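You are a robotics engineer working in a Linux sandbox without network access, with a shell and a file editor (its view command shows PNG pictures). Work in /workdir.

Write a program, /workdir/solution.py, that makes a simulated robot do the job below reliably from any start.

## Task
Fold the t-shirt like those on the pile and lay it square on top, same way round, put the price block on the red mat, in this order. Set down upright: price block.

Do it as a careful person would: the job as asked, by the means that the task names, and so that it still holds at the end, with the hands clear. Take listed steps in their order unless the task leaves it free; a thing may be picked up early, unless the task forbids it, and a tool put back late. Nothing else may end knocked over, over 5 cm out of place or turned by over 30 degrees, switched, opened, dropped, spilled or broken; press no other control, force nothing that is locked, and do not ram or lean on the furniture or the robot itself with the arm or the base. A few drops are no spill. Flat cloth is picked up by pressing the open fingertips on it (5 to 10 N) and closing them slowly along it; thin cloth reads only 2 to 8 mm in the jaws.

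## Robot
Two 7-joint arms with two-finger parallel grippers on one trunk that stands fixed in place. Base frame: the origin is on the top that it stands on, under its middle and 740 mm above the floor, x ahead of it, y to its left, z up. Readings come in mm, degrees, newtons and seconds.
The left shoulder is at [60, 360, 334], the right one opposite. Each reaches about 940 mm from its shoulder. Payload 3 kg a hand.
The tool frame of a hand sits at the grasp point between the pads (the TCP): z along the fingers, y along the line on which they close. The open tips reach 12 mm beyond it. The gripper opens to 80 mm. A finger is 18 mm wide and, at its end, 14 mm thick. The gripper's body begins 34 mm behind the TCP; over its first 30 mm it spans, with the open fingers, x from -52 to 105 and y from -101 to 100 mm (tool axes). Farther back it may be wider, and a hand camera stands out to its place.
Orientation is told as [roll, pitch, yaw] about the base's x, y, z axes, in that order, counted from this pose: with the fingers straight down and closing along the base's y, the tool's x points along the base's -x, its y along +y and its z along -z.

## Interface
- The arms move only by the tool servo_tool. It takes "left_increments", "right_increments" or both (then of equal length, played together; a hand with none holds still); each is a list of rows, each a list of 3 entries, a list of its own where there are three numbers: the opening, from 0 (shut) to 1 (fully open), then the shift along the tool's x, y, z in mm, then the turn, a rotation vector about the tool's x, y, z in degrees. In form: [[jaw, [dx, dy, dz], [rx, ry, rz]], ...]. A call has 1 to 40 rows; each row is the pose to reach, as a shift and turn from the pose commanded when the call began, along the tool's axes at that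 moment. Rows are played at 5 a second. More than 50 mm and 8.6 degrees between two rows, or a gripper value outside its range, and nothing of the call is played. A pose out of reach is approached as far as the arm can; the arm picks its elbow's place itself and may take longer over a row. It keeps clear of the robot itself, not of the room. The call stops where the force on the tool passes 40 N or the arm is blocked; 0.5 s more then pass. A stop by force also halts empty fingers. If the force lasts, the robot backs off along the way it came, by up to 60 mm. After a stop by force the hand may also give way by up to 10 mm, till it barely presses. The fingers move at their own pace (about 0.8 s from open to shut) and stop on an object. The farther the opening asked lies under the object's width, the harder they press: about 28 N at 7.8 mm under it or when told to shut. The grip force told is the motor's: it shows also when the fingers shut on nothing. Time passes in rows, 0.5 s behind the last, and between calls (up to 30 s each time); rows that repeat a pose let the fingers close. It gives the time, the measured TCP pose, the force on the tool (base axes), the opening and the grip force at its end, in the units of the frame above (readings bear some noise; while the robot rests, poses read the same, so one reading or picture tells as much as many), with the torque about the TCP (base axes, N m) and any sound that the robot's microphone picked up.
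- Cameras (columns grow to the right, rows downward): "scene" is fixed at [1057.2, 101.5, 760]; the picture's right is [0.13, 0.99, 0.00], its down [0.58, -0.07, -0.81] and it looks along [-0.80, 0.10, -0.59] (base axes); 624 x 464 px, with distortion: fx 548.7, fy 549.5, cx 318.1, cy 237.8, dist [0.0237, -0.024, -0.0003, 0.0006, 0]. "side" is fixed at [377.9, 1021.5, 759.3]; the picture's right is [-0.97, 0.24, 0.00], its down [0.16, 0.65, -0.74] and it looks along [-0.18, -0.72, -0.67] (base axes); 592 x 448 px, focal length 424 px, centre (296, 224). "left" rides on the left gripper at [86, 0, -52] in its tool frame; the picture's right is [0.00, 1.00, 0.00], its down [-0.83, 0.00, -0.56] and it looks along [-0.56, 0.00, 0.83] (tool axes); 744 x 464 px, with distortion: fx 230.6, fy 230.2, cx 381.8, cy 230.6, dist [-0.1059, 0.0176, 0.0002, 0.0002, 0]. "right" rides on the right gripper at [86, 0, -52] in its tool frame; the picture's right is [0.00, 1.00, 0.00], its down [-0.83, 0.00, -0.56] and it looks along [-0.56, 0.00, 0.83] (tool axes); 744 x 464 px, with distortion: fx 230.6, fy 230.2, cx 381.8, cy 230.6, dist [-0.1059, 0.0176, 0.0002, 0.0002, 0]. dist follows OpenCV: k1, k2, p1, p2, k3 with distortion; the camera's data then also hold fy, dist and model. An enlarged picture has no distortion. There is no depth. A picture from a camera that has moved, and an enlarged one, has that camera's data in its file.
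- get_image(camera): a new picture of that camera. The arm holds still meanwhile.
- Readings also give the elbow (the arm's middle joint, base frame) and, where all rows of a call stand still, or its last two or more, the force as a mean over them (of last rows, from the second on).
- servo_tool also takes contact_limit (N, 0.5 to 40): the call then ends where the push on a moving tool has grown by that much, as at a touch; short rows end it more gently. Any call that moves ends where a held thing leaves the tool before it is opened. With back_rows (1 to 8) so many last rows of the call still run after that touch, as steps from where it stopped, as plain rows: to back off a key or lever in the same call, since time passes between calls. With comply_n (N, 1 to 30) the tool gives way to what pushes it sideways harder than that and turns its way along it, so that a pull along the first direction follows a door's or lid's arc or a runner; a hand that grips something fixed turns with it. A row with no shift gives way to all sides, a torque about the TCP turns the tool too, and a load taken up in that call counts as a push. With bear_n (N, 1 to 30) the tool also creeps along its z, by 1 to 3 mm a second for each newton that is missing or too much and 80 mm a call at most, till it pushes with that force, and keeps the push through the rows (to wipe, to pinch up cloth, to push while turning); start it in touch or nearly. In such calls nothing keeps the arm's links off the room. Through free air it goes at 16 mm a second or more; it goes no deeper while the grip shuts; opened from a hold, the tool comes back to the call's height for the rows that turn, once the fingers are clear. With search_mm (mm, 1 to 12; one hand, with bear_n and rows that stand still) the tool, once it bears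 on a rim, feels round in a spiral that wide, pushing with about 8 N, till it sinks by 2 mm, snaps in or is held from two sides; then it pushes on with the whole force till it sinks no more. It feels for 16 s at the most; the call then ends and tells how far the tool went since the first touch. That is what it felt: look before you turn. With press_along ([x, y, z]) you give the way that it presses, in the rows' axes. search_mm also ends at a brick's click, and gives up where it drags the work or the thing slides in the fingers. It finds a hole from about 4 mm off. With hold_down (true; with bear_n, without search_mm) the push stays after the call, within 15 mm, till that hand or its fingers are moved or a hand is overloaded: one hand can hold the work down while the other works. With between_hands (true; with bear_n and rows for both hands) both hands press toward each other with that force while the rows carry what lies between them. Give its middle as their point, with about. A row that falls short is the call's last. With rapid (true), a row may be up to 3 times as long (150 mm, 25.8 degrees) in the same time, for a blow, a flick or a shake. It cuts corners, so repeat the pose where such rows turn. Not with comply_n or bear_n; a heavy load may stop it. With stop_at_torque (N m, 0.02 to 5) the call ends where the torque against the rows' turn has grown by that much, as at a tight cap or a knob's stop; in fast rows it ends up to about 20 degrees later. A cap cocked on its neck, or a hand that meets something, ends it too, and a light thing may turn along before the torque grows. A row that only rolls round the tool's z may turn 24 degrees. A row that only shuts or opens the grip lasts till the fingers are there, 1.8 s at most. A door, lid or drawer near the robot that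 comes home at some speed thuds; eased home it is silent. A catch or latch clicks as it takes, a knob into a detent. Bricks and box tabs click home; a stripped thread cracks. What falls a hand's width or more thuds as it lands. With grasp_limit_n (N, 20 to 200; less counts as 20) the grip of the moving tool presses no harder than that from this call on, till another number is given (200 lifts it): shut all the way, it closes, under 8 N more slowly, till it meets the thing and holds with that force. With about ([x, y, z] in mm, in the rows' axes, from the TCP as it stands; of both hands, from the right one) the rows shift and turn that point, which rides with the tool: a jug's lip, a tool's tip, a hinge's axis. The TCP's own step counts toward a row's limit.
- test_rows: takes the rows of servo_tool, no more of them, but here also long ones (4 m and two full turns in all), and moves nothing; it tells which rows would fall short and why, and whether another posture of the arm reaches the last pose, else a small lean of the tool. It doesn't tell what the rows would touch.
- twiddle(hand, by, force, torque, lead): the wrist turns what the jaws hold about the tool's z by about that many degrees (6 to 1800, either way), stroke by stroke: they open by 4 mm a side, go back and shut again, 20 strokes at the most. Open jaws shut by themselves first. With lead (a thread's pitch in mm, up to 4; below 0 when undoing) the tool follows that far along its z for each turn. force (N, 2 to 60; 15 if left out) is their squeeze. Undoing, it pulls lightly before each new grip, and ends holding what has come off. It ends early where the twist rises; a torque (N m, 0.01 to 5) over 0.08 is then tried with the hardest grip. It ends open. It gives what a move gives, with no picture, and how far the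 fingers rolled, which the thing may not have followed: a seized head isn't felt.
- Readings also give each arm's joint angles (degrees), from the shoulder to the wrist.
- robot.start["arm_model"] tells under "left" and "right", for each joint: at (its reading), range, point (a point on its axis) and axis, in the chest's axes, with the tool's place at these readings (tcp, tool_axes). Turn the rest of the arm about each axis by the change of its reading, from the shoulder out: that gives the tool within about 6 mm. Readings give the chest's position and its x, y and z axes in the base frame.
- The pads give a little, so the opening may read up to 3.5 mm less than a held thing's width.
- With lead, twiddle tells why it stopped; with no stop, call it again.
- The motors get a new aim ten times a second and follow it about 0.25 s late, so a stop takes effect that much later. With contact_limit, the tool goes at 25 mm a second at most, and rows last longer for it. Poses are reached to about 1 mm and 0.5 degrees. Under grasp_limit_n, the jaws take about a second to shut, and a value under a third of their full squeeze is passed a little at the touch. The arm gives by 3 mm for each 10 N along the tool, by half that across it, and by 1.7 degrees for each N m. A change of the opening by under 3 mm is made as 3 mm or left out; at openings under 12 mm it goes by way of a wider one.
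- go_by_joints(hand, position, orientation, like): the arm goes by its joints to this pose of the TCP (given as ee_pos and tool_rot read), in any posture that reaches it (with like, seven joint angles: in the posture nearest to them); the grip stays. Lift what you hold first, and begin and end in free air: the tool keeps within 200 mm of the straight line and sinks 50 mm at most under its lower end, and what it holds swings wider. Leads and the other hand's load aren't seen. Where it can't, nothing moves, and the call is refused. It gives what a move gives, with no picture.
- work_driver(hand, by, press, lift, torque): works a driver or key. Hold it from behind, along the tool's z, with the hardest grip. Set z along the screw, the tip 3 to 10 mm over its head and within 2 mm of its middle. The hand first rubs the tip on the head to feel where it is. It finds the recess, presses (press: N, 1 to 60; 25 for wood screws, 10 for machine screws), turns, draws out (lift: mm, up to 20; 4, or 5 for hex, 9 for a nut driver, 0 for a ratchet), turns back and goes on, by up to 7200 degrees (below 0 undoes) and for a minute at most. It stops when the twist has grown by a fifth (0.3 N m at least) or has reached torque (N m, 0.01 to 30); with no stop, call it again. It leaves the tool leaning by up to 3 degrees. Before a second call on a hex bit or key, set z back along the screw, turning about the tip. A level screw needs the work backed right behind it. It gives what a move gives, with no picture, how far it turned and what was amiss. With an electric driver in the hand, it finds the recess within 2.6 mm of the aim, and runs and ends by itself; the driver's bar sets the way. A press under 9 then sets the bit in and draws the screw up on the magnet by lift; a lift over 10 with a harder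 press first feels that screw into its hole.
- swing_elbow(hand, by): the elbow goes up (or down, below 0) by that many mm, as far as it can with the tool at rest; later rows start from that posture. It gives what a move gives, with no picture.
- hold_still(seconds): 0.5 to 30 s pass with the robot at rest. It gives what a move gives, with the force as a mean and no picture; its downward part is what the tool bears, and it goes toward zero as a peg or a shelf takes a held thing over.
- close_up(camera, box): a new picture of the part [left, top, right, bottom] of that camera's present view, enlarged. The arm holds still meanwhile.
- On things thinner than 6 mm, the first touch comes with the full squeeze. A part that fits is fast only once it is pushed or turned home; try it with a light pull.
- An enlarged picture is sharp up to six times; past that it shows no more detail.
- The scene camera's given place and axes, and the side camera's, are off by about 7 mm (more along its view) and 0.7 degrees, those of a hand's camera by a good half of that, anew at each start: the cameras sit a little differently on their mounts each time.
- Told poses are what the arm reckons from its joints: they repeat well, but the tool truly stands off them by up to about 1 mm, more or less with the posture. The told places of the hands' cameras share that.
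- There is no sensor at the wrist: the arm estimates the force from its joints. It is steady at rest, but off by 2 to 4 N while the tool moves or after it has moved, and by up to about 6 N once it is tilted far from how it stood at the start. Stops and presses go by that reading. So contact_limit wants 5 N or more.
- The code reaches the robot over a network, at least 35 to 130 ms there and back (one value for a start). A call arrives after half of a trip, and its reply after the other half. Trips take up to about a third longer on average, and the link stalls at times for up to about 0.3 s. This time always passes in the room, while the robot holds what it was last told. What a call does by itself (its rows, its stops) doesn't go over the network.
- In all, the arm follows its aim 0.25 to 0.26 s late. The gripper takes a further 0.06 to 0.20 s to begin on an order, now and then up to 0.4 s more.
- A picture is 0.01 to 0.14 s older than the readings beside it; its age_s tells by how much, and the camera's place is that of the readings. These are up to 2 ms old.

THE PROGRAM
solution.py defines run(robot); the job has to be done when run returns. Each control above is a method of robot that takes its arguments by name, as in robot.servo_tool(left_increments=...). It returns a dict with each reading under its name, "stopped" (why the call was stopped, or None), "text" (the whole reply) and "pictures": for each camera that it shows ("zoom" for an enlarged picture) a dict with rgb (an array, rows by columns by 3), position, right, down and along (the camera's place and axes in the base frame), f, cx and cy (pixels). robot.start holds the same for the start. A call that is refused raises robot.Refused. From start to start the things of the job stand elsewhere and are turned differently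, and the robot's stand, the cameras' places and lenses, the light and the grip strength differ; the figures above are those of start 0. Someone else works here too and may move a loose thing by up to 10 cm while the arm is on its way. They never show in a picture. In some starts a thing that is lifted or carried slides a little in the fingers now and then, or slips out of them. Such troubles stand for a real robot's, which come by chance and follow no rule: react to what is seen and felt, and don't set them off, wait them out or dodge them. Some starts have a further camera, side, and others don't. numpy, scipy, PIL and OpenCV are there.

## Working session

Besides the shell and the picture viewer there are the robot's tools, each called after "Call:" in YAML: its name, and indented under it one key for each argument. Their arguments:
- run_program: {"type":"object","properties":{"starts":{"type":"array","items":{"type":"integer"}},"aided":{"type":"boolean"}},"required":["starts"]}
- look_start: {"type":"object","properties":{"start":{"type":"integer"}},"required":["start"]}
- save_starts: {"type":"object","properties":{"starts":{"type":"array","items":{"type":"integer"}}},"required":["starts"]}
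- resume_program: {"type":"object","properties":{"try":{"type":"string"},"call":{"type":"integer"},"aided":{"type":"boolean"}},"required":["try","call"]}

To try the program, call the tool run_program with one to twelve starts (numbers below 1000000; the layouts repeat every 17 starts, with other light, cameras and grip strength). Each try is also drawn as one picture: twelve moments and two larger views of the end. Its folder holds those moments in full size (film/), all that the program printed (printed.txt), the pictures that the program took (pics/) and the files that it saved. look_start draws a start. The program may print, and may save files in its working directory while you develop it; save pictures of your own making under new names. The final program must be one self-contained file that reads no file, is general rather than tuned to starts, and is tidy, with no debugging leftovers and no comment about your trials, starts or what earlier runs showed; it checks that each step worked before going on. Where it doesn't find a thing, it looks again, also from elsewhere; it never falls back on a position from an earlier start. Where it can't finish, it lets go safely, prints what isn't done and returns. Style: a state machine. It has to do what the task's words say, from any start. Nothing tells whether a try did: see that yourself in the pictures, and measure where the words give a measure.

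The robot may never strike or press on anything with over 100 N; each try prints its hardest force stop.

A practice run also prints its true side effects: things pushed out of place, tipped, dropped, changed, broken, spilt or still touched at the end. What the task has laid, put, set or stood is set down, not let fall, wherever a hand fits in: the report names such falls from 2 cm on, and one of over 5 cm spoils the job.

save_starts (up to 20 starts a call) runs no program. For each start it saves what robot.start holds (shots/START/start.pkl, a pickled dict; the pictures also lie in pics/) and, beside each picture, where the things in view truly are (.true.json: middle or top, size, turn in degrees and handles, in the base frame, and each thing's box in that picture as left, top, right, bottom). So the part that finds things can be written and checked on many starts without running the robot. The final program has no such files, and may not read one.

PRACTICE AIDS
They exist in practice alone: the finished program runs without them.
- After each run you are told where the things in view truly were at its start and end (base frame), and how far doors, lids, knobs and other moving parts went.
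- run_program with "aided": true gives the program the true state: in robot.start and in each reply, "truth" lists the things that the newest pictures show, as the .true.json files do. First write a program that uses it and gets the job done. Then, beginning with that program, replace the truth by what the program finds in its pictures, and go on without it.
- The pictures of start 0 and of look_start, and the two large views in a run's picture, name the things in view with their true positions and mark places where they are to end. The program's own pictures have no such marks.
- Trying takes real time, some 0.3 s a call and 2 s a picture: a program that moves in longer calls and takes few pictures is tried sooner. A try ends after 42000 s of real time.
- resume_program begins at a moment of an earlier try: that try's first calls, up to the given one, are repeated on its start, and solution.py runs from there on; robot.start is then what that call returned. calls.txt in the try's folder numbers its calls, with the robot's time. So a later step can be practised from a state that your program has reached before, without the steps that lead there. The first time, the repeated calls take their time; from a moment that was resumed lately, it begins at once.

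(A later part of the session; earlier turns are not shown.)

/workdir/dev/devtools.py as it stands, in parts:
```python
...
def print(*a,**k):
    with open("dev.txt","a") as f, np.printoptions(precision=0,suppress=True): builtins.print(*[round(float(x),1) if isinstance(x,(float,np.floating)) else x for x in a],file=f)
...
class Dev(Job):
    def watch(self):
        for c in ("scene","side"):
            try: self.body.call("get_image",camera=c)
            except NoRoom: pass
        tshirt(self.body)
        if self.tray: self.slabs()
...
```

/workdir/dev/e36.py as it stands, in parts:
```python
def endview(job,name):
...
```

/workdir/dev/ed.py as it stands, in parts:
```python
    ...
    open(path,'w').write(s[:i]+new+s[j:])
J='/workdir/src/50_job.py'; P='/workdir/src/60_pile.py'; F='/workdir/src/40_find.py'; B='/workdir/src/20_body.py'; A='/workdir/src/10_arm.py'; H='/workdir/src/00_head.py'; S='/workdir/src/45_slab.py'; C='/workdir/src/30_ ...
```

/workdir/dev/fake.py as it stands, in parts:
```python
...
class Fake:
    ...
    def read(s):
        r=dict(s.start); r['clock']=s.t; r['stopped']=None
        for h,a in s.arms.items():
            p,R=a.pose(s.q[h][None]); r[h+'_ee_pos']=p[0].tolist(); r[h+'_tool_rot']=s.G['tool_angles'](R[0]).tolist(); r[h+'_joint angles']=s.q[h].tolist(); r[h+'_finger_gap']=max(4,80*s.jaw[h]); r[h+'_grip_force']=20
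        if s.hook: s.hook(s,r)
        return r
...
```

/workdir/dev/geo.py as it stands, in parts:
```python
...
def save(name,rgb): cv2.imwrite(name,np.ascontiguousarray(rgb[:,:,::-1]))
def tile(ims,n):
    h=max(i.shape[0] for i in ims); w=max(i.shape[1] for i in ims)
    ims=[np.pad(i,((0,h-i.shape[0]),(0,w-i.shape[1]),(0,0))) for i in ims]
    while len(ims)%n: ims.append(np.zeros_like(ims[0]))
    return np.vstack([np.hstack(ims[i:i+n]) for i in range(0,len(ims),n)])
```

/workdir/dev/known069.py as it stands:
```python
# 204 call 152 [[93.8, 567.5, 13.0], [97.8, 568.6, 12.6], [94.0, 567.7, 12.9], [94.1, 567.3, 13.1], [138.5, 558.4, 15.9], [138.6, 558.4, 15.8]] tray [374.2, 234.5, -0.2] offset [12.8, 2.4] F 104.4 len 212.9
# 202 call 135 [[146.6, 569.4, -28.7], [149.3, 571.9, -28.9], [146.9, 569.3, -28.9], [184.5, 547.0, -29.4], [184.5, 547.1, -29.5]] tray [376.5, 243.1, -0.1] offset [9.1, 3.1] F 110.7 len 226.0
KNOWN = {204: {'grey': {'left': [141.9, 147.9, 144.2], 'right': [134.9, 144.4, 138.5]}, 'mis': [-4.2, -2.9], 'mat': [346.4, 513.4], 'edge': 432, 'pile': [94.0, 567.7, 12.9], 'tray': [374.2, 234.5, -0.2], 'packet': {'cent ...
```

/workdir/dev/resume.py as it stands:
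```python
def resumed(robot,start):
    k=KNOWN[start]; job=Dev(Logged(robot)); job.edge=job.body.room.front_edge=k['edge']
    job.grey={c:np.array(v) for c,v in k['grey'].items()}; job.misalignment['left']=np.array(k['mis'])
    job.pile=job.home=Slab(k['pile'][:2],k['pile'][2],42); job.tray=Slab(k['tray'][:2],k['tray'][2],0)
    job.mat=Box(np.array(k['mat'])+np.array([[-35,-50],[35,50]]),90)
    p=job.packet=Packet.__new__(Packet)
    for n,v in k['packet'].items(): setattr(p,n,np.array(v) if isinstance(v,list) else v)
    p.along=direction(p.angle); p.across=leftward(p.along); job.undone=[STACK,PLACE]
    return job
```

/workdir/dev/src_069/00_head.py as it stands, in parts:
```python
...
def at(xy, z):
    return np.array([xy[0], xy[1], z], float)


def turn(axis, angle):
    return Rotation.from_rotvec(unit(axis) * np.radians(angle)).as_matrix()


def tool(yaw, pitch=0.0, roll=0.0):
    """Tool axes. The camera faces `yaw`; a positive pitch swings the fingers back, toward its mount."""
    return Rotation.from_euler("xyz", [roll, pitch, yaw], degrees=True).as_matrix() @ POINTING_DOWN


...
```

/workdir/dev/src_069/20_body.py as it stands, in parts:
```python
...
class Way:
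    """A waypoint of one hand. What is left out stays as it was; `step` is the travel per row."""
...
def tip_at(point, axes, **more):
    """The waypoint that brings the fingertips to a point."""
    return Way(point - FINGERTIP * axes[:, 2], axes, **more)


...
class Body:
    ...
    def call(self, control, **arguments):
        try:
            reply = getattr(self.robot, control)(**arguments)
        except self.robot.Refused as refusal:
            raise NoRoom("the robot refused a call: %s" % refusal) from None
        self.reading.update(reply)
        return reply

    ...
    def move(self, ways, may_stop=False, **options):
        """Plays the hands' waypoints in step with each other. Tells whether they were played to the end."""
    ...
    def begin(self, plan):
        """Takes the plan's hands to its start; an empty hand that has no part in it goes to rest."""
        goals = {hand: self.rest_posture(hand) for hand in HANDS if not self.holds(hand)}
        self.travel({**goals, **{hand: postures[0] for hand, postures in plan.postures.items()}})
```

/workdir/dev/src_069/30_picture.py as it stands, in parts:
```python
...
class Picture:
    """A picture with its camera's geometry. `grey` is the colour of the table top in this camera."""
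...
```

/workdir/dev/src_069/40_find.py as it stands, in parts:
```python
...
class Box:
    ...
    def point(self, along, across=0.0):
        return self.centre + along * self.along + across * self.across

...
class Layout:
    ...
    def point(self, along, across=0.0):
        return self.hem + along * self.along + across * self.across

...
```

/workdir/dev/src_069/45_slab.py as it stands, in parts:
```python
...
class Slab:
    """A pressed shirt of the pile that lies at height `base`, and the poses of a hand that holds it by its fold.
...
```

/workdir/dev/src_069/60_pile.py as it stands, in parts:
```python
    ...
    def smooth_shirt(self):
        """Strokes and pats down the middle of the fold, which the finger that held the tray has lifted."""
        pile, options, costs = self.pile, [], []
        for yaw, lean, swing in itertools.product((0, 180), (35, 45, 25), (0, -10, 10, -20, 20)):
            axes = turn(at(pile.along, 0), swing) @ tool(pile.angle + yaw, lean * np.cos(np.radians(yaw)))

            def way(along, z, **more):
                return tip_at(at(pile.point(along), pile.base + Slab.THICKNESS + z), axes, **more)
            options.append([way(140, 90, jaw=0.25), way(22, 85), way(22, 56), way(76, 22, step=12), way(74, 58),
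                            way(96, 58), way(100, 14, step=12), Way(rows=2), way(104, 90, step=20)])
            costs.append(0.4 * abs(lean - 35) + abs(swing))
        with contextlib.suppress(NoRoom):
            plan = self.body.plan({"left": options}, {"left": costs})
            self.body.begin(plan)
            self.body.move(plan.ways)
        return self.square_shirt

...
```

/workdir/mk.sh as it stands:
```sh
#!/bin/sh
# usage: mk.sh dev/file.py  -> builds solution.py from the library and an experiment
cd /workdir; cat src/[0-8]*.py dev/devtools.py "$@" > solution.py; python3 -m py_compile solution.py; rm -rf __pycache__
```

View /tmp/s.png

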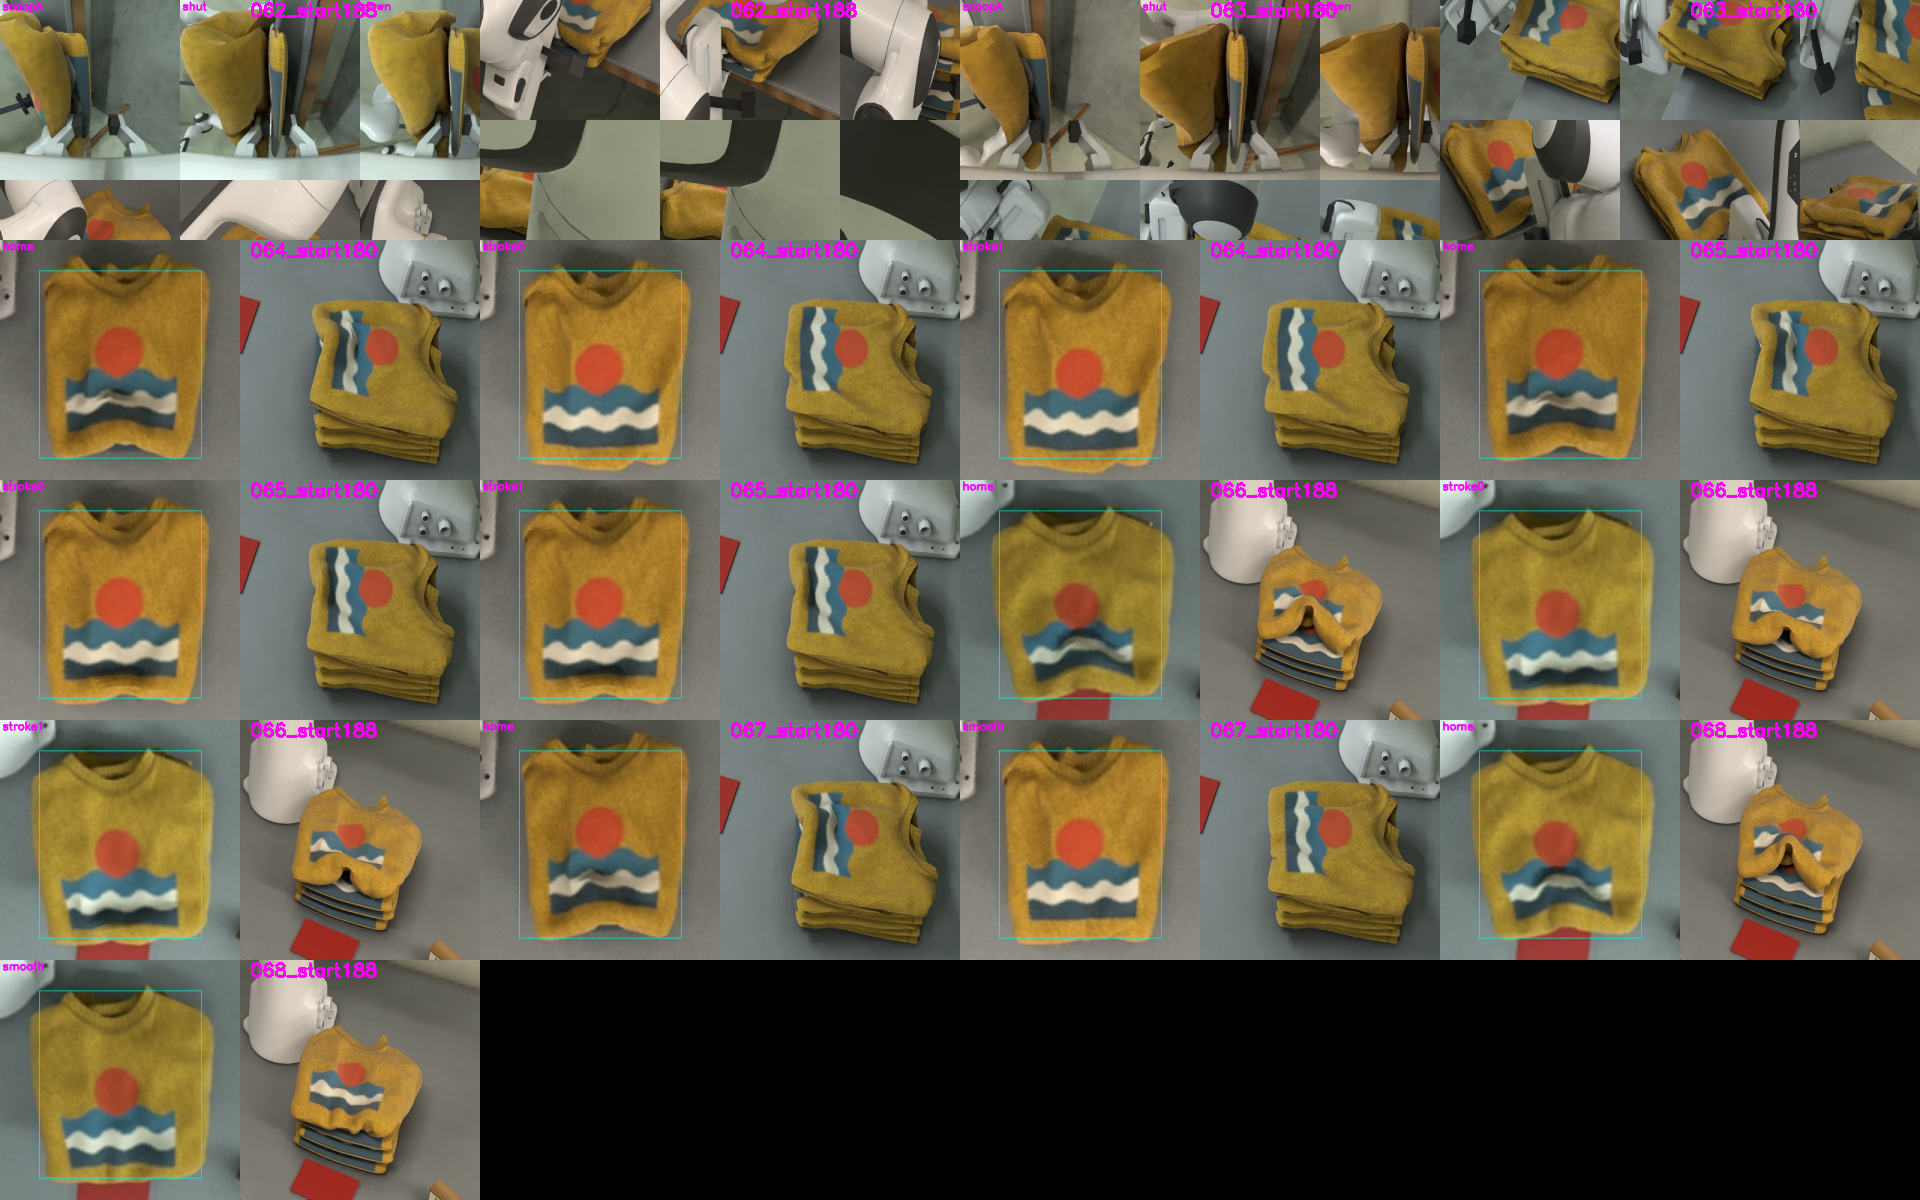

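```bash
cd /workdir && cat > dev/e38.py <<'E'
def pats(self,path,jaw=0.25,leans=(35,45,25),best=35):
    pile, options, costs = self.pile, [], []
    for yaw, lean, swing in itertools.product((0, 180), leans, (0, -10, 10, -20, 20)):
        axes = turn(at(pile.along, 0), swing) @ tool(pile.angle + yaw, lean * np.cos(np.radians(yaw)))
        def way(along, z, **more):
            return tip_at(at(pile.point(along), pile.base + Slab.THICKNESS + z), axes, **more)
        options.append([way(140, 100, jaw=jaw), way(path[0][0], 95)]+[way(a,z,step=14) for a,z in path]+[Way(rows=2),way(path[-1][0]+4,90,step=20)])
        costs.append(0.4 * abs(lean - best) + abs(swing))
    plan = self.body.plan({"left": options}, {"left": costs})
    self.body.begin(plan)
    self.body.move(plan.ways)
def run(robot):
    p=np.array(robot.start['left_ee_pos'][:2])
    start=min(KNOWN,key=lambda s:abs(KNOWN[s]['clock']+36-robot.start['clock'])+np.linalg.norm(Slab(KNOWN[s]['pile'][:2],KNOWN[s]['pile'][2],0).point(165)-p)/3)
    job=resumed(robot,start); print("BEGIN",start); job.tray=None
    try:
        for cam in ("scene","side"):
            try: CAMS[cam]=Picture(job.body.call("get_image",camera=cam)["pictures"][cam])
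            except NoRoom: pass
        endview(job,"home")
        for k,path in enumerate(PATS):
            pats(job,path); endview(job,"pat%d"%k)
    except Exception:
        import traceback; print(traceback.format_exc()); job.watch()
PATS=[[(26,62),(40,26)],[(58,60),(72,22)],[(96,58),(100,14)]]
E
python3 - <<'E'
a={};exec(open('/workdir/dev/known061.py').read(),a);b={};exec(open('/workdir/dev/known069.py').read(),b)
open('/workdir/dev/knownT.py','w').write('KNOWN = %r\n'%{**a['KNOWN'],**b['KNOWN']}); print({k:(v['clock'],v['pile']) for k,v in {**a['KNOWN'],**b['KNOWN']}.items()})
E
./mk.sh dev/knownT.py dev/resume.py dev/e36.py dev/e38.py; grep -n "push_tray_home" -A3 runs/067_start180/dev.txt runs/068_start188/dev.txt | cut -c1-130; tail -26 runs/067_start180/calls.txt | tr '\n' '|'; echo;  tail -26 runs/068_start188/calls.txt | tr '\n' '|'
```

```text
{188: (319.3, [195.8, 558.9, 6.0]), 192: (330.2, [178.0, 572.5, 17.9]), 197: (367.1, [106.8, 607.7, 13.4]), 180: (357.9, [106.3, 610.5, 12.9]), 181: (323.4, [173.5, 562.9, 0.5]), 186: (331.4, [179.8, 537.0, -10.9]), 204: (372.5, [94.0, 567.7, 12.9]), 202: (326.6, [149.3, 571.9, -28.9])}
runs/067_start180/dev.txt:12:PLAN push_tray_home 35 {'l': 0}
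runs/067_start180/dev.txt-13-  #12 go_by t=389 (+2.8, real 2) L [325, 660, 132] [0, 30, 13] F[0, 2, 0] gap 65.8/0.1 
runs/067_start180/dev.txt-14-  #13 servo t=394 (+5.1, real 27) L [266, 647, 153] [0, 30, 13] F[0, 2, -1] gap 79.8/0.2 
runs/067_start180/dev.txt-15-  #14 go_by t=396 (+1.7, real 3) L [212, 611, 399] [0, 34, 0] F[2, 3, -2] gap 79.8/0.1 
--
runs/068_start188/dev.txt:12:PLAN push_tray_home 35 {'l': 0}
runs/068_start188/dev.txt-13-  #12 go_by t=349 (+2.7, real 2) L [419, 582, 133] [0, 30, 6] F[2, -2, 0] gap 65.7/0.0 
runs/068_start188/dev.txt-14-  #13 servo t=354 (+5.4, real 34) L [359, 576, 153] [0, 30, 6] F[1, -1, -2] gap 79.4/0.0 
runs/068_start188/dev.txt-15-  #14 go_by t=356 (+1.9, real 1) L [238, 559, 399] [0, 34, 0] F[0, -1, -1] gap 79.4/0.0 
150 357.9 s servo_tool|151 357.9 s get_image|152 358.0 s get_image|153 358.0 s get_image|154 360.6 s go_by_joints|155 367.0 s servo_tool|156 368.3 s servo_tool|157 371.5 s servo_tool|158 377.6 s servo_tool|159 379.8 s servo_tool|160 386.3 s servo_tool|161 386.3 s get_image|162 386.4 s get_image|163 389.1 s go_by_joints|164 394.2 s servo_tool|165 395.9 s go_by_joints|166 396.0 s get_image|167 396.1 s close_up|168 396.1 s close_up|169 398.7 s go_by_joints|170 403.9 s servo_tool|171 405.6 s go_by_joints|172 407.1 s servo_tool|173 407.2 s get_image|174 407.2 s close_up|175 407.3 s close_up|
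134 319.2 s servo_tool|135 319.3 s get_image|136 319.4 s get_image|137 319.5 s get_image|138 322.4 s go_by_joints|139 329.0 s servo_tool|140 330.4 s servo_tool|141 333.6 s servo_tool|142 338.1 s servo_tool|143 340.3 s servo_tool|144 346.1 s servo_tool|145 346.2 s get_image|146 346.3 s get_image|147 348.8 s go_by_joints|148 354.2 s servo_tool|149 356.1 s go_by_joints|150 356.1 s get_image|151 356.2 s close_up|152 356.3 s close_up|153 358.5 s go_by_joints|154 363.8 s servo_tool|155 365.6 s go_by_joints|156 367.2 s servo_tool|157 367.2 s get_image|158 367.4 s close_up|159 367.4 s close_up|
```

Call:
resume_program:
  try: "069_start204"
  call: 161
  aided: true

```text
start 204: the program ran to its end; ended at 441 s after 27 calls; force stops 0; side effects: none; picture: runs/072_start204/film.png
truly, at the start (base frame, mm): yellow t-shirt middle [233.0, -87.0, 26.0], its own corners (two of the hem, then the upper outer ends) [[215.0, -82.0, 1.0], [254.0, -136.0, 1.0], [279.0, -170.0, 5.0], [161.0, -20.0, 1.0]], the middle of its top edge [244.0, -201.0, 1.0], 24% lying open; price block middle [302.0, 684.0, 18.0], turned -17.0 degrees; red mat top [347.0, 515.0, 3.0], turned 90.0 degrees
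truly, at the end (base frame, mm): yellow t-shirt middle [109.0, 576.0, 77.0], its own corners (two of the hem, then the upper outer ends) [[75.0, 535.0, 78.0], [17.0, 606.0, 67.0], [40.0, 562.0, 66.0], [77.0, 516.0, 71.0]], the middle of its top edge [2.0, 556.0, 66.0], 27% lying open; price block middle [379.0, 746.0, 18.0], turned -18.0 degrees; red mat top [347.0, 515.0, 3.0], turned 90.0 degrees; folded yellow t-shirt middle [91.0, 572.0, 52.0], turned 104.0 degrees; folded yellow t-shirt middle [85.0, 571.0, 31.0], turned 104.0 degrees; folded yellow t-shirt middle [81.0, 563.0, 10.0], turned 101.0 degrees
```

```bash
cd /workdir; grep -A1 -E "^AT|^PLAN|Trace" runs/072_start204/dev.txt | cut -c1-160
```

```text
AT home
  truth [[74, 535, 77], [17, 606, 67], [39, 562, 66], [76, 516, 71]] [-5, 556, 68] 127 0.2
--
PLAN pats 29 {'l': 5}
  #7 go_by t=414 (+3.0, real 2) L [239, 601, 171] [0, 45, 13] F[-1, 0, 2] gap 80.1/0.0 
--
AT pat0
  truth [[74, 535, 77], [17, 606, 67], [39, 562, 66], [76, 516, 72]] [-2, 557, 67] 114 0.3
--
PLAN pats 35 {'l': 5}
  #14 go_by t=424 (+2.6, real 2) L [239, 600, 172] [0, 45, 13] F[0, 0, 2] gap 80.1/0.1 
--
AT pat1
  truth [[75, 535, 78], [17, 606, 67], [40, 562, 66], [77, 516, 72]] [2, 557, 66] 103 0.3
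--
PLAN pats 35 {'l': 0}
  #21 go_by t=433 (+2.3, real 1) L [238, 600, 173] [0, 35, 13] F[0, 0, 2] gap 80.1/0.1 
--
AT pat2
  truth [[75, 535, 78], [17, 606, 67], [40, 562, 66], [77, 516, 71]] [2, 556, 66] 101 0.3
```

View /workdir/runs/072_start204/shots.png

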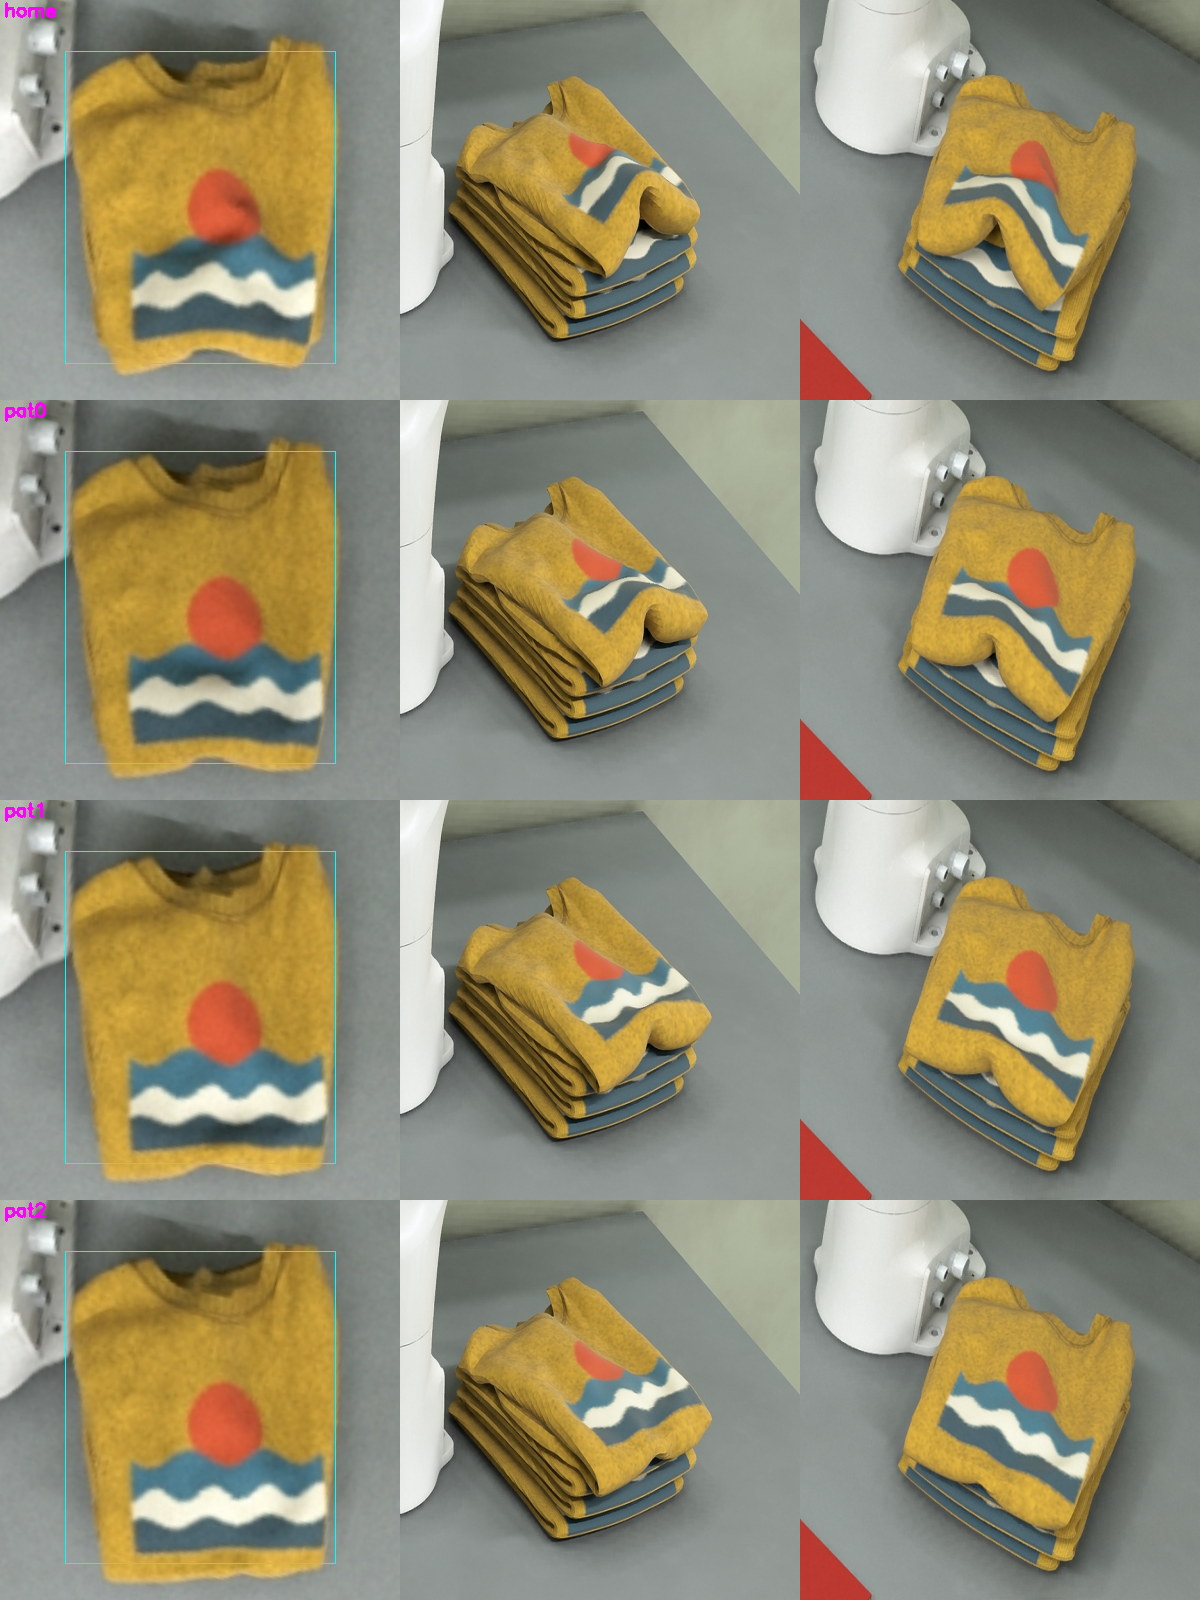

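```bash
cd /workdir && python3 - <<'E'
p='src/60_pile.py'; s=open(p).read()
old=s[s.index('            options.append([way(140, 90, jaw=0.25)'):s.index('            costs.append(0.4 * abs(lean - 35) + abs(swing))')]
new='''            ways = [way(140, 100, jaw=0.25), way(26, 95)]
            for along, forward, z in ((26, 14, 26), (58, 14, 22), (96, 4, 14)):
                ways += [way(along, 62), way(along + forward, z, step=14), Way(rows=2), way(along + forward, 66)]
            options.append(ways + [way(104, 90)])
'''
s=s.replace(old,new).replace('"""Strokes and pats down the middle of the fold, which the finger that held the tray has lifted."""','"""Pats down the middle of the fold, which the finger that held the tray has lifted."""')
open(p,'w').write(s)
E
cat > dev/e39.py <<'E'
def pats(job,path): job.smooth_shirt()
PATS=[0]
E
./mk.sh dev/knownT.py dev/resume.py dev/e36.py dev/e38.py dev/e39.py; grep -n "class Way" -A16 src/20_body.py
```

```text
3:class Way:
4-    """A waypoint of one hand. What is left out stays as it was; `step` is the travel per row."""
5-
6-    def __init__(self, position=None, axes=None, jaw=None, step=45.0, rows=1):
7-        self.position = None if position is None else np.array(position, float)
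8-        self.axes, self.jaw, self.step, self.rows = axes, jaw, step, rows
9-
10-
11-def tip_at(point, axes, **more):
12-    """The waypoint that brings the fingertips to a point."""
13-    return Way(point - FINGERTIP * axes[:, 2], axes, **more)
14-
15-
16-def filled(ways, start):
17-    """The waypoints that follow `start`, with nothing left out."""
18-    full, position, axes, jaw = [], start.position, start.axes, start.jaw
19-    for way in ways:
```

Call:
resume_program:
  try: "067_start180"
  call: 164
  aided: true

```text
start 180: the program ran to its end; ended at 411 s after 13 calls; force stops 0; side effects: none; picture: runs/073_start180/film.png
truly, at the start (base frame, mm): yellow t-shirt middle [217.0, -90.0, 26.0], its own corners (two of the hem, then the upper outer ends) [[200.0, -82.0, 1.0], [228.0, -143.0, 1.0], [246.0, -181.0, 5.0], [159.0, -10.0, 1.0]], the middle of its top edge [206.0, -205.0, 1.0], 24% lying open; price block middle [381.0, 722.0, 18.0], turned 26.0 degrees; red mat top [397.0, 565.0, 3.0], turned 90.0 degrees
truly, at the end (base frame, mm): yellow t-shirt middle [112.0, 615.0, 76.0], its own corners (two of the hem, then the upper outer ends) [[70.0, 577.0, 68.0], [49.0, 643.0, 74.0], [29.0, 645.0, 63.0], [63.0, 591.0, 77.0]], the middle of its top edge [3.0, 576.0, 70.0], 28% lying open; price block middle [430.0, 794.0, 18.0], turned -2.0 degrees; red mat top [397.0, 565.0, 3.0], turned 90.0 degrees; folded yellow t-shirt middle [103.0, 613.0, 52.0], turned 105.0 degrees; folded yellow t-shirt middle [98.0, 612.0, 31.0], turned 104.0 degrees; folded yellow t-shirt middle [94.0, 603.0, 10.0], turned 102.0 degrees
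```

Call:
resume_program:
  try: "068_start188"
  call: 148
  aided: true

```text
start 188: the program ran to its end; ended at 370 s after 13 calls; force stops 0; side effects: none; picture: runs/074_start188/film.png
truly, at the start (base frame, mm): yellow t-shirt middle [241.0, 34.0, 26.0], its own corners (two of the hem, then the upper outer ends) [[223.0, 41.0, 1.0], [257.0, -17.0, 1.0], [280.0, -53.0, 5.0], [174.0, 107.0, 1.0]], the middle of its top edge [242.0, -81.0, 1.0], 24% lying open; price block middle [311.0, 762.0, 18.0], turned -114.0 degrees; red mat top [347.0, 565.0, 3.0], turned 90.0 degrees; folded yellow t-shirt middle [192.0, 558.0, 52.0], turned 96.0 degrees; folded yellow t-shirt middle [185.0, 559.0, 31.0], turned 97.0 degrees; folded yellow t-shirt middle [180.0, 554.0, 10.0], turned 94.0 degrees
truly, at the end (base frame, mm): yellow t-shirt middle [209.0, 562.0, 76.0], its own corners (two of the hem, then the upper outer ends) [[142.0, 520.0, 68.0], [140.0, 601.0, 75.0], [162.0, 579.0, 73.0], [153.0, 574.0, 71.0]], the middle of its top edge [109.0, 521.0, 77.0], 29% lying open; price block middle [311.0, 762.0, 18.0], turned -114.0 degrees; red mat top [347.0, 565.0, 3.0], turned 90.0 degrees; folded yellow t-shirt middle [192.0, 562.0, 52.0], turned 96.0 degrees; folded yellow t-shirt middle [184.0, 559.0, 31.0], turned 97.0 degrees; folded yellow t-shirt middle [179.0, 554.0, 10.0], turned 94.0 degrees
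```

```bash
cd /workdir; grep -h -A1 -E "^AT|^PLAN|Trace|BEGIN" runs/07[34]_*/dev.txt | cut -c1-160; cd dev; python3 - <<'E'
from geo import *
import glob
ims=[cv2.cvtColor(cv2.imread(f),cv2.COLOR_BGR2RGB)[:,:800] for f in sorted(glob.glob('/workdir/runs/07[34]_*/shots.png'))]
save('/tmp/s.png',np.hstack(ims))
E
```

```text
BEGIN 180
  #3 go_by t=396 (+1.9, real 1) L [212, 610, 399] [0, 34, 0] F[2, 3, -2] gap 79.8/0.1 
AT home
  truth [[70, 577, 68], [49, 643, 74], [29, 645, 63], [63, 591, 76]] [3, 576, 71] 119 0.3
--
PLAN smooth_shirt 35 {'l': 0}
  #7 go_by t=399 (+3.1, real 2) L [249, 643, 173] [0, 35, 13] F[1, 2, 1] gap 79.8/0.1 
--
AT pat0
  truth [[70, 577, 68], [49, 643, 74], [29, 645, 63], [63, 591, 77]] [3, 576, 70] 98 0.3
--
BEGIN 188
  #3 go_by t=356 (+2.1, real 2) L [238, 558, 399] [0, 34, 0] F[0, -2, -2] gap 79.4/0.1 
AT home
  truth [[142, 520, 68], [140, 601, 75], [162, 579, 73], [153, 574, 71]] [109, 521, 77] 122 0.3
--
PLAN smooth_shirt 35 {'l': 0}
  #7 go_by t=360 (+3.4, real 2) L [342, 575, 173] [0, 35, 6] F[0, -2, 1] gap 79.4/0.0 
--
AT pat0
  truth [[142, 520, 68], [140, 601, 75], [162, 579, 73], [153, 574, 71]] [109, 521, 77] 98 0.3
```

View /tmp/s.png

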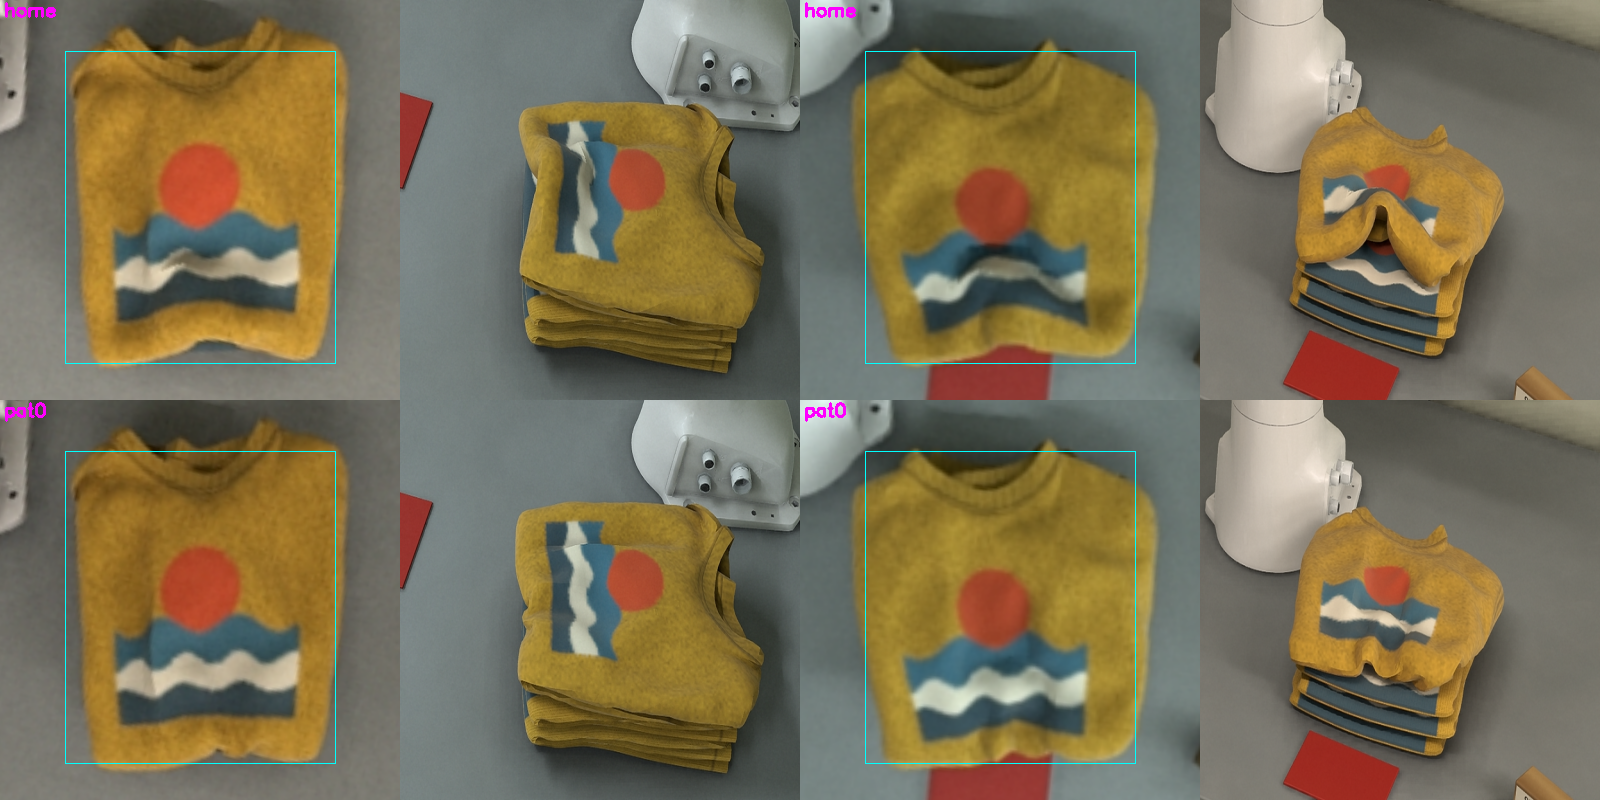

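```bash
cd /workdir && sed -i 's/((26, 14, 26), (58, 14, 22), (96, 4, 14))/((26, 14, 26), (54, 22, 22), (92, 10, 14))/' src/60_pile.py && grep -n "for along, forward, z" src/60_pile.py && ./mk.sh dev/knownT.py dev/resume.py dev/e36.py dev/e38.py dev/e39.py
```

```text
186:            for along, forward, z in ((26, 14, 26), (54, 22, 22), (92, 10, 14)):
```

Call:
resume_program:
  try: "067_start180"
  call: 164
  aided: true

```text
start 180: the program ran to its end; ended at 410 s after 13 calls; force stops 0; side effects: none; picture: runs/075_start180/film.png
truly, at the start (base frame, mm): yellow t-shirt middle [217.0, -90.0, 26.0], its own corners (two of the hem, then the upper outer ends) [[200.0, -82.0, 1.0], [228.0, -143.0, 1.0], [246.0, -181.0, 5.0], [159.0, -10.0, 1.0]], the middle of its top edge [206.0, -205.0, 1.0], 24% lying open; price block middle [381.0, 722.0, 18.0], turned 26.0 degrees; red mat top [397.0, 565.0, 3.0], turned 90.0 degrees
truly, at the end (base frame, mm): yellow t-shirt middle [113.0, 615.0, 76.0], its own corners (two of the hem, then the upper outer ends) [[71.0, 578.0, 68.0], [49.0, 643.0, 75.0], [29.0, 645.0, 63.0], [64.0, 591.0, 77.0]], the middle of its top edge [4.0, 577.0, 70.0], 28% lying open; price block middle [430.0, 794.0, 18.0], turned -2.0 degrees; red mat top [397.0, 565.0, 3.0], turned 90.0 degrees; folded yellow t-shirt middle [103.0, 613.0, 52.0], turned 105.0 degrees; folded yellow t-shirt middle [98.0, 612.0, 31.0], turned 104.0 degrees; folded yellow t-shirt middle [94.0, 603.0, 10.0], turned 102.0 degrees
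```

Call:
resume_program:
  try: "068_start188"
  call: 148
  aided: true

```text
start 188: the program ran to its end; ended at 371 s after 13 calls; force stops 0; side effects: none; picture: runs/076_start188/film.png
truly, at the start (base frame, mm): yellow t-shirt middle [241.0, 34.0, 26.0], its own corners (two of the hem, then the upper outer ends) [[223.0, 41.0, 1.0], [257.0, -17.0, 1.0], [280.0, -53.0, 5.0], [174.0, 107.0, 1.0]], the middle of its top edge [242.0, -81.0, 1.0], 24% lying open; price block middle [311.0, 762.0, 18.0], turned -114.0 degrees; red mat top [347.0, 565.0, 3.0], turned 90.0 degrees; folded yellow t-shirt middle [192.0, 558.0, 52.0], turned 96.0 degrees; folded yellow t-shirt middle [185.0, 559.0, 31.0], turned 97.0 degrees; folded yellow t-shirt middle [180.0, 554.0, 10.0], turned 94.0 degrees
truly, at the end (base frame, mm): yellow t-shirt middle [209.0, 562.0, 76.0], its own corners (two of the hem, then the upper outer ends) [[142.0, 520.0, 68.0], [140.0, 601.0, 75.0], [162.0, 579.0, 73.0], [153.0, 574.0, 71.0]], the middle of its top edge [110.0, 521.0, 78.0], 29% lying open; price block middle [311.0, 762.0, 18.0], turned -114.0 degrees; red mat top [347.0, 565.0, 3.0], turned 90.0 degrees; folded yellow t-shirt middle [192.0, 562.0, 52.0], turned 96.0 degrees; folded yellow t-shirt middle [184.0, 559.0, 31.0], turned 97.0 degrees; folded yellow t-shirt middle [179.0, 554.0, 10.0], turned 94.0 degrees
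```

Call:
resume_program:
  try: "069_start204"
  call: 161
  aided: true

```text
start 204: the program ran to its end; ended at 425 s after 13 calls; force stops 0; side effects: none; picture: runs/077_start204/film.png
truly, at the start (base frame, mm): yellow t-shirt middle [233.0, -87.0, 26.0], its own corners (two of the hem, then the upper outer ends) [[215.0, -82.0, 1.0], [254.0, -136.0, 1.0], [279.0, -170.0, 5.0], [161.0, -20.0, 1.0]], the middle of its top edge [244.0, -201.0, 1.0], 24% lying open; price block middle [302.0, 684.0, 18.0], turned -17.0 degrees; red mat top [347.0, 515.0, 3.0], turned 90.0 degrees
truly, at the end (base frame, mm): yellow t-shirt middle [111.0, 576.0, 76.0], its own corners (two of the hem, then the upper outer ends) [[77.0, 536.0, 78.0], [19.0, 605.0, 67.0], [40.0, 561.0, 67.0], [80.0, 516.0, 72.0]], the middle of its top edge [6.0, 555.0, 68.0], 27% lying open; price block middle [379.0, 746.0, 18.0], turned -18.0 degrees; red mat top [347.0, 515.0, 3.0], turned 90.0 degrees; folded yellow t-shirt middle [91.0, 572.0, 52.0], turned 104.0 degrees; folded yellow t-shirt middle [85.0, 571.0, 31.0], turned 104.0 degrees; folded yellow t-shirt middle [81.0, 563.0, 10.0], turned 101.0 degrees
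```

```bash
cd /workdir; grep -h -A1 -E "^AT|Trace|BEGIN" runs/07[567]_*/dev.txt | cut -c1-160; cd dev; python3 - <<'E'
from geo import *
import glob
ims=[cv2.cvtColor(cv2.imread(f),cv2.COLOR_BGR2RGB)[400:,:800] for f in sorted(glob.glob('/workdir/runs/07[567]_*/shots.png'))]
save('/tmp/s.png',tile(ims,2))
E
```

```text
BEGIN 180
  #3 go_by t=396 (+1.9, real 1) L [212, 610, 399] [0, 34, 0] F[2, 3, -2] gap 79.8/0.1 
AT home
  truth [[70, 577, 68], [49, 643, 74], [29, 645, 63], [63, 591, 76]] [3, 576, 71] 119 0.3
--
AT pat0
  truth [[71, 578, 68], [49, 643, 75], [29, 645, 63], [64, 591, 77]] [4, 577, 70] 98 0.3
--
BEGIN 188
  #3 go_by t=356 (+2.1, real 1) L [238, 559, 399] [0, 34, 0] F[0, -2, -2] gap 79.4/0.1 
AT home
  truth [[142, 520, 68], [140, 601, 75], [162, 579, 73], [153, 574, 71]] [109, 521, 77] 122 0.3
--
AT pat0
  truth [[142, 520, 68], [140, 601, 75], [162, 579, 73], [153, 574, 71]] [110, 521, 78] 97 0.3
--
BEGIN 204
  #3 go_by t=411 (+2.1, real 2) L [212, 567, 400] [0, 34, 0] F[0, 1, 2] gap 80.1/0.1 
AT home
  truth [[74, 535, 77], [17, 606, 67], [39, 562, 66], [76, 516, 71]] [-5, 556, 68] 127 0.2
--
AT pat0
  truth [[77, 536, 78], [19, 605, 67], [40, 561, 67], [80, 516, 72]] [6, 555, 68] 101 0.3
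```

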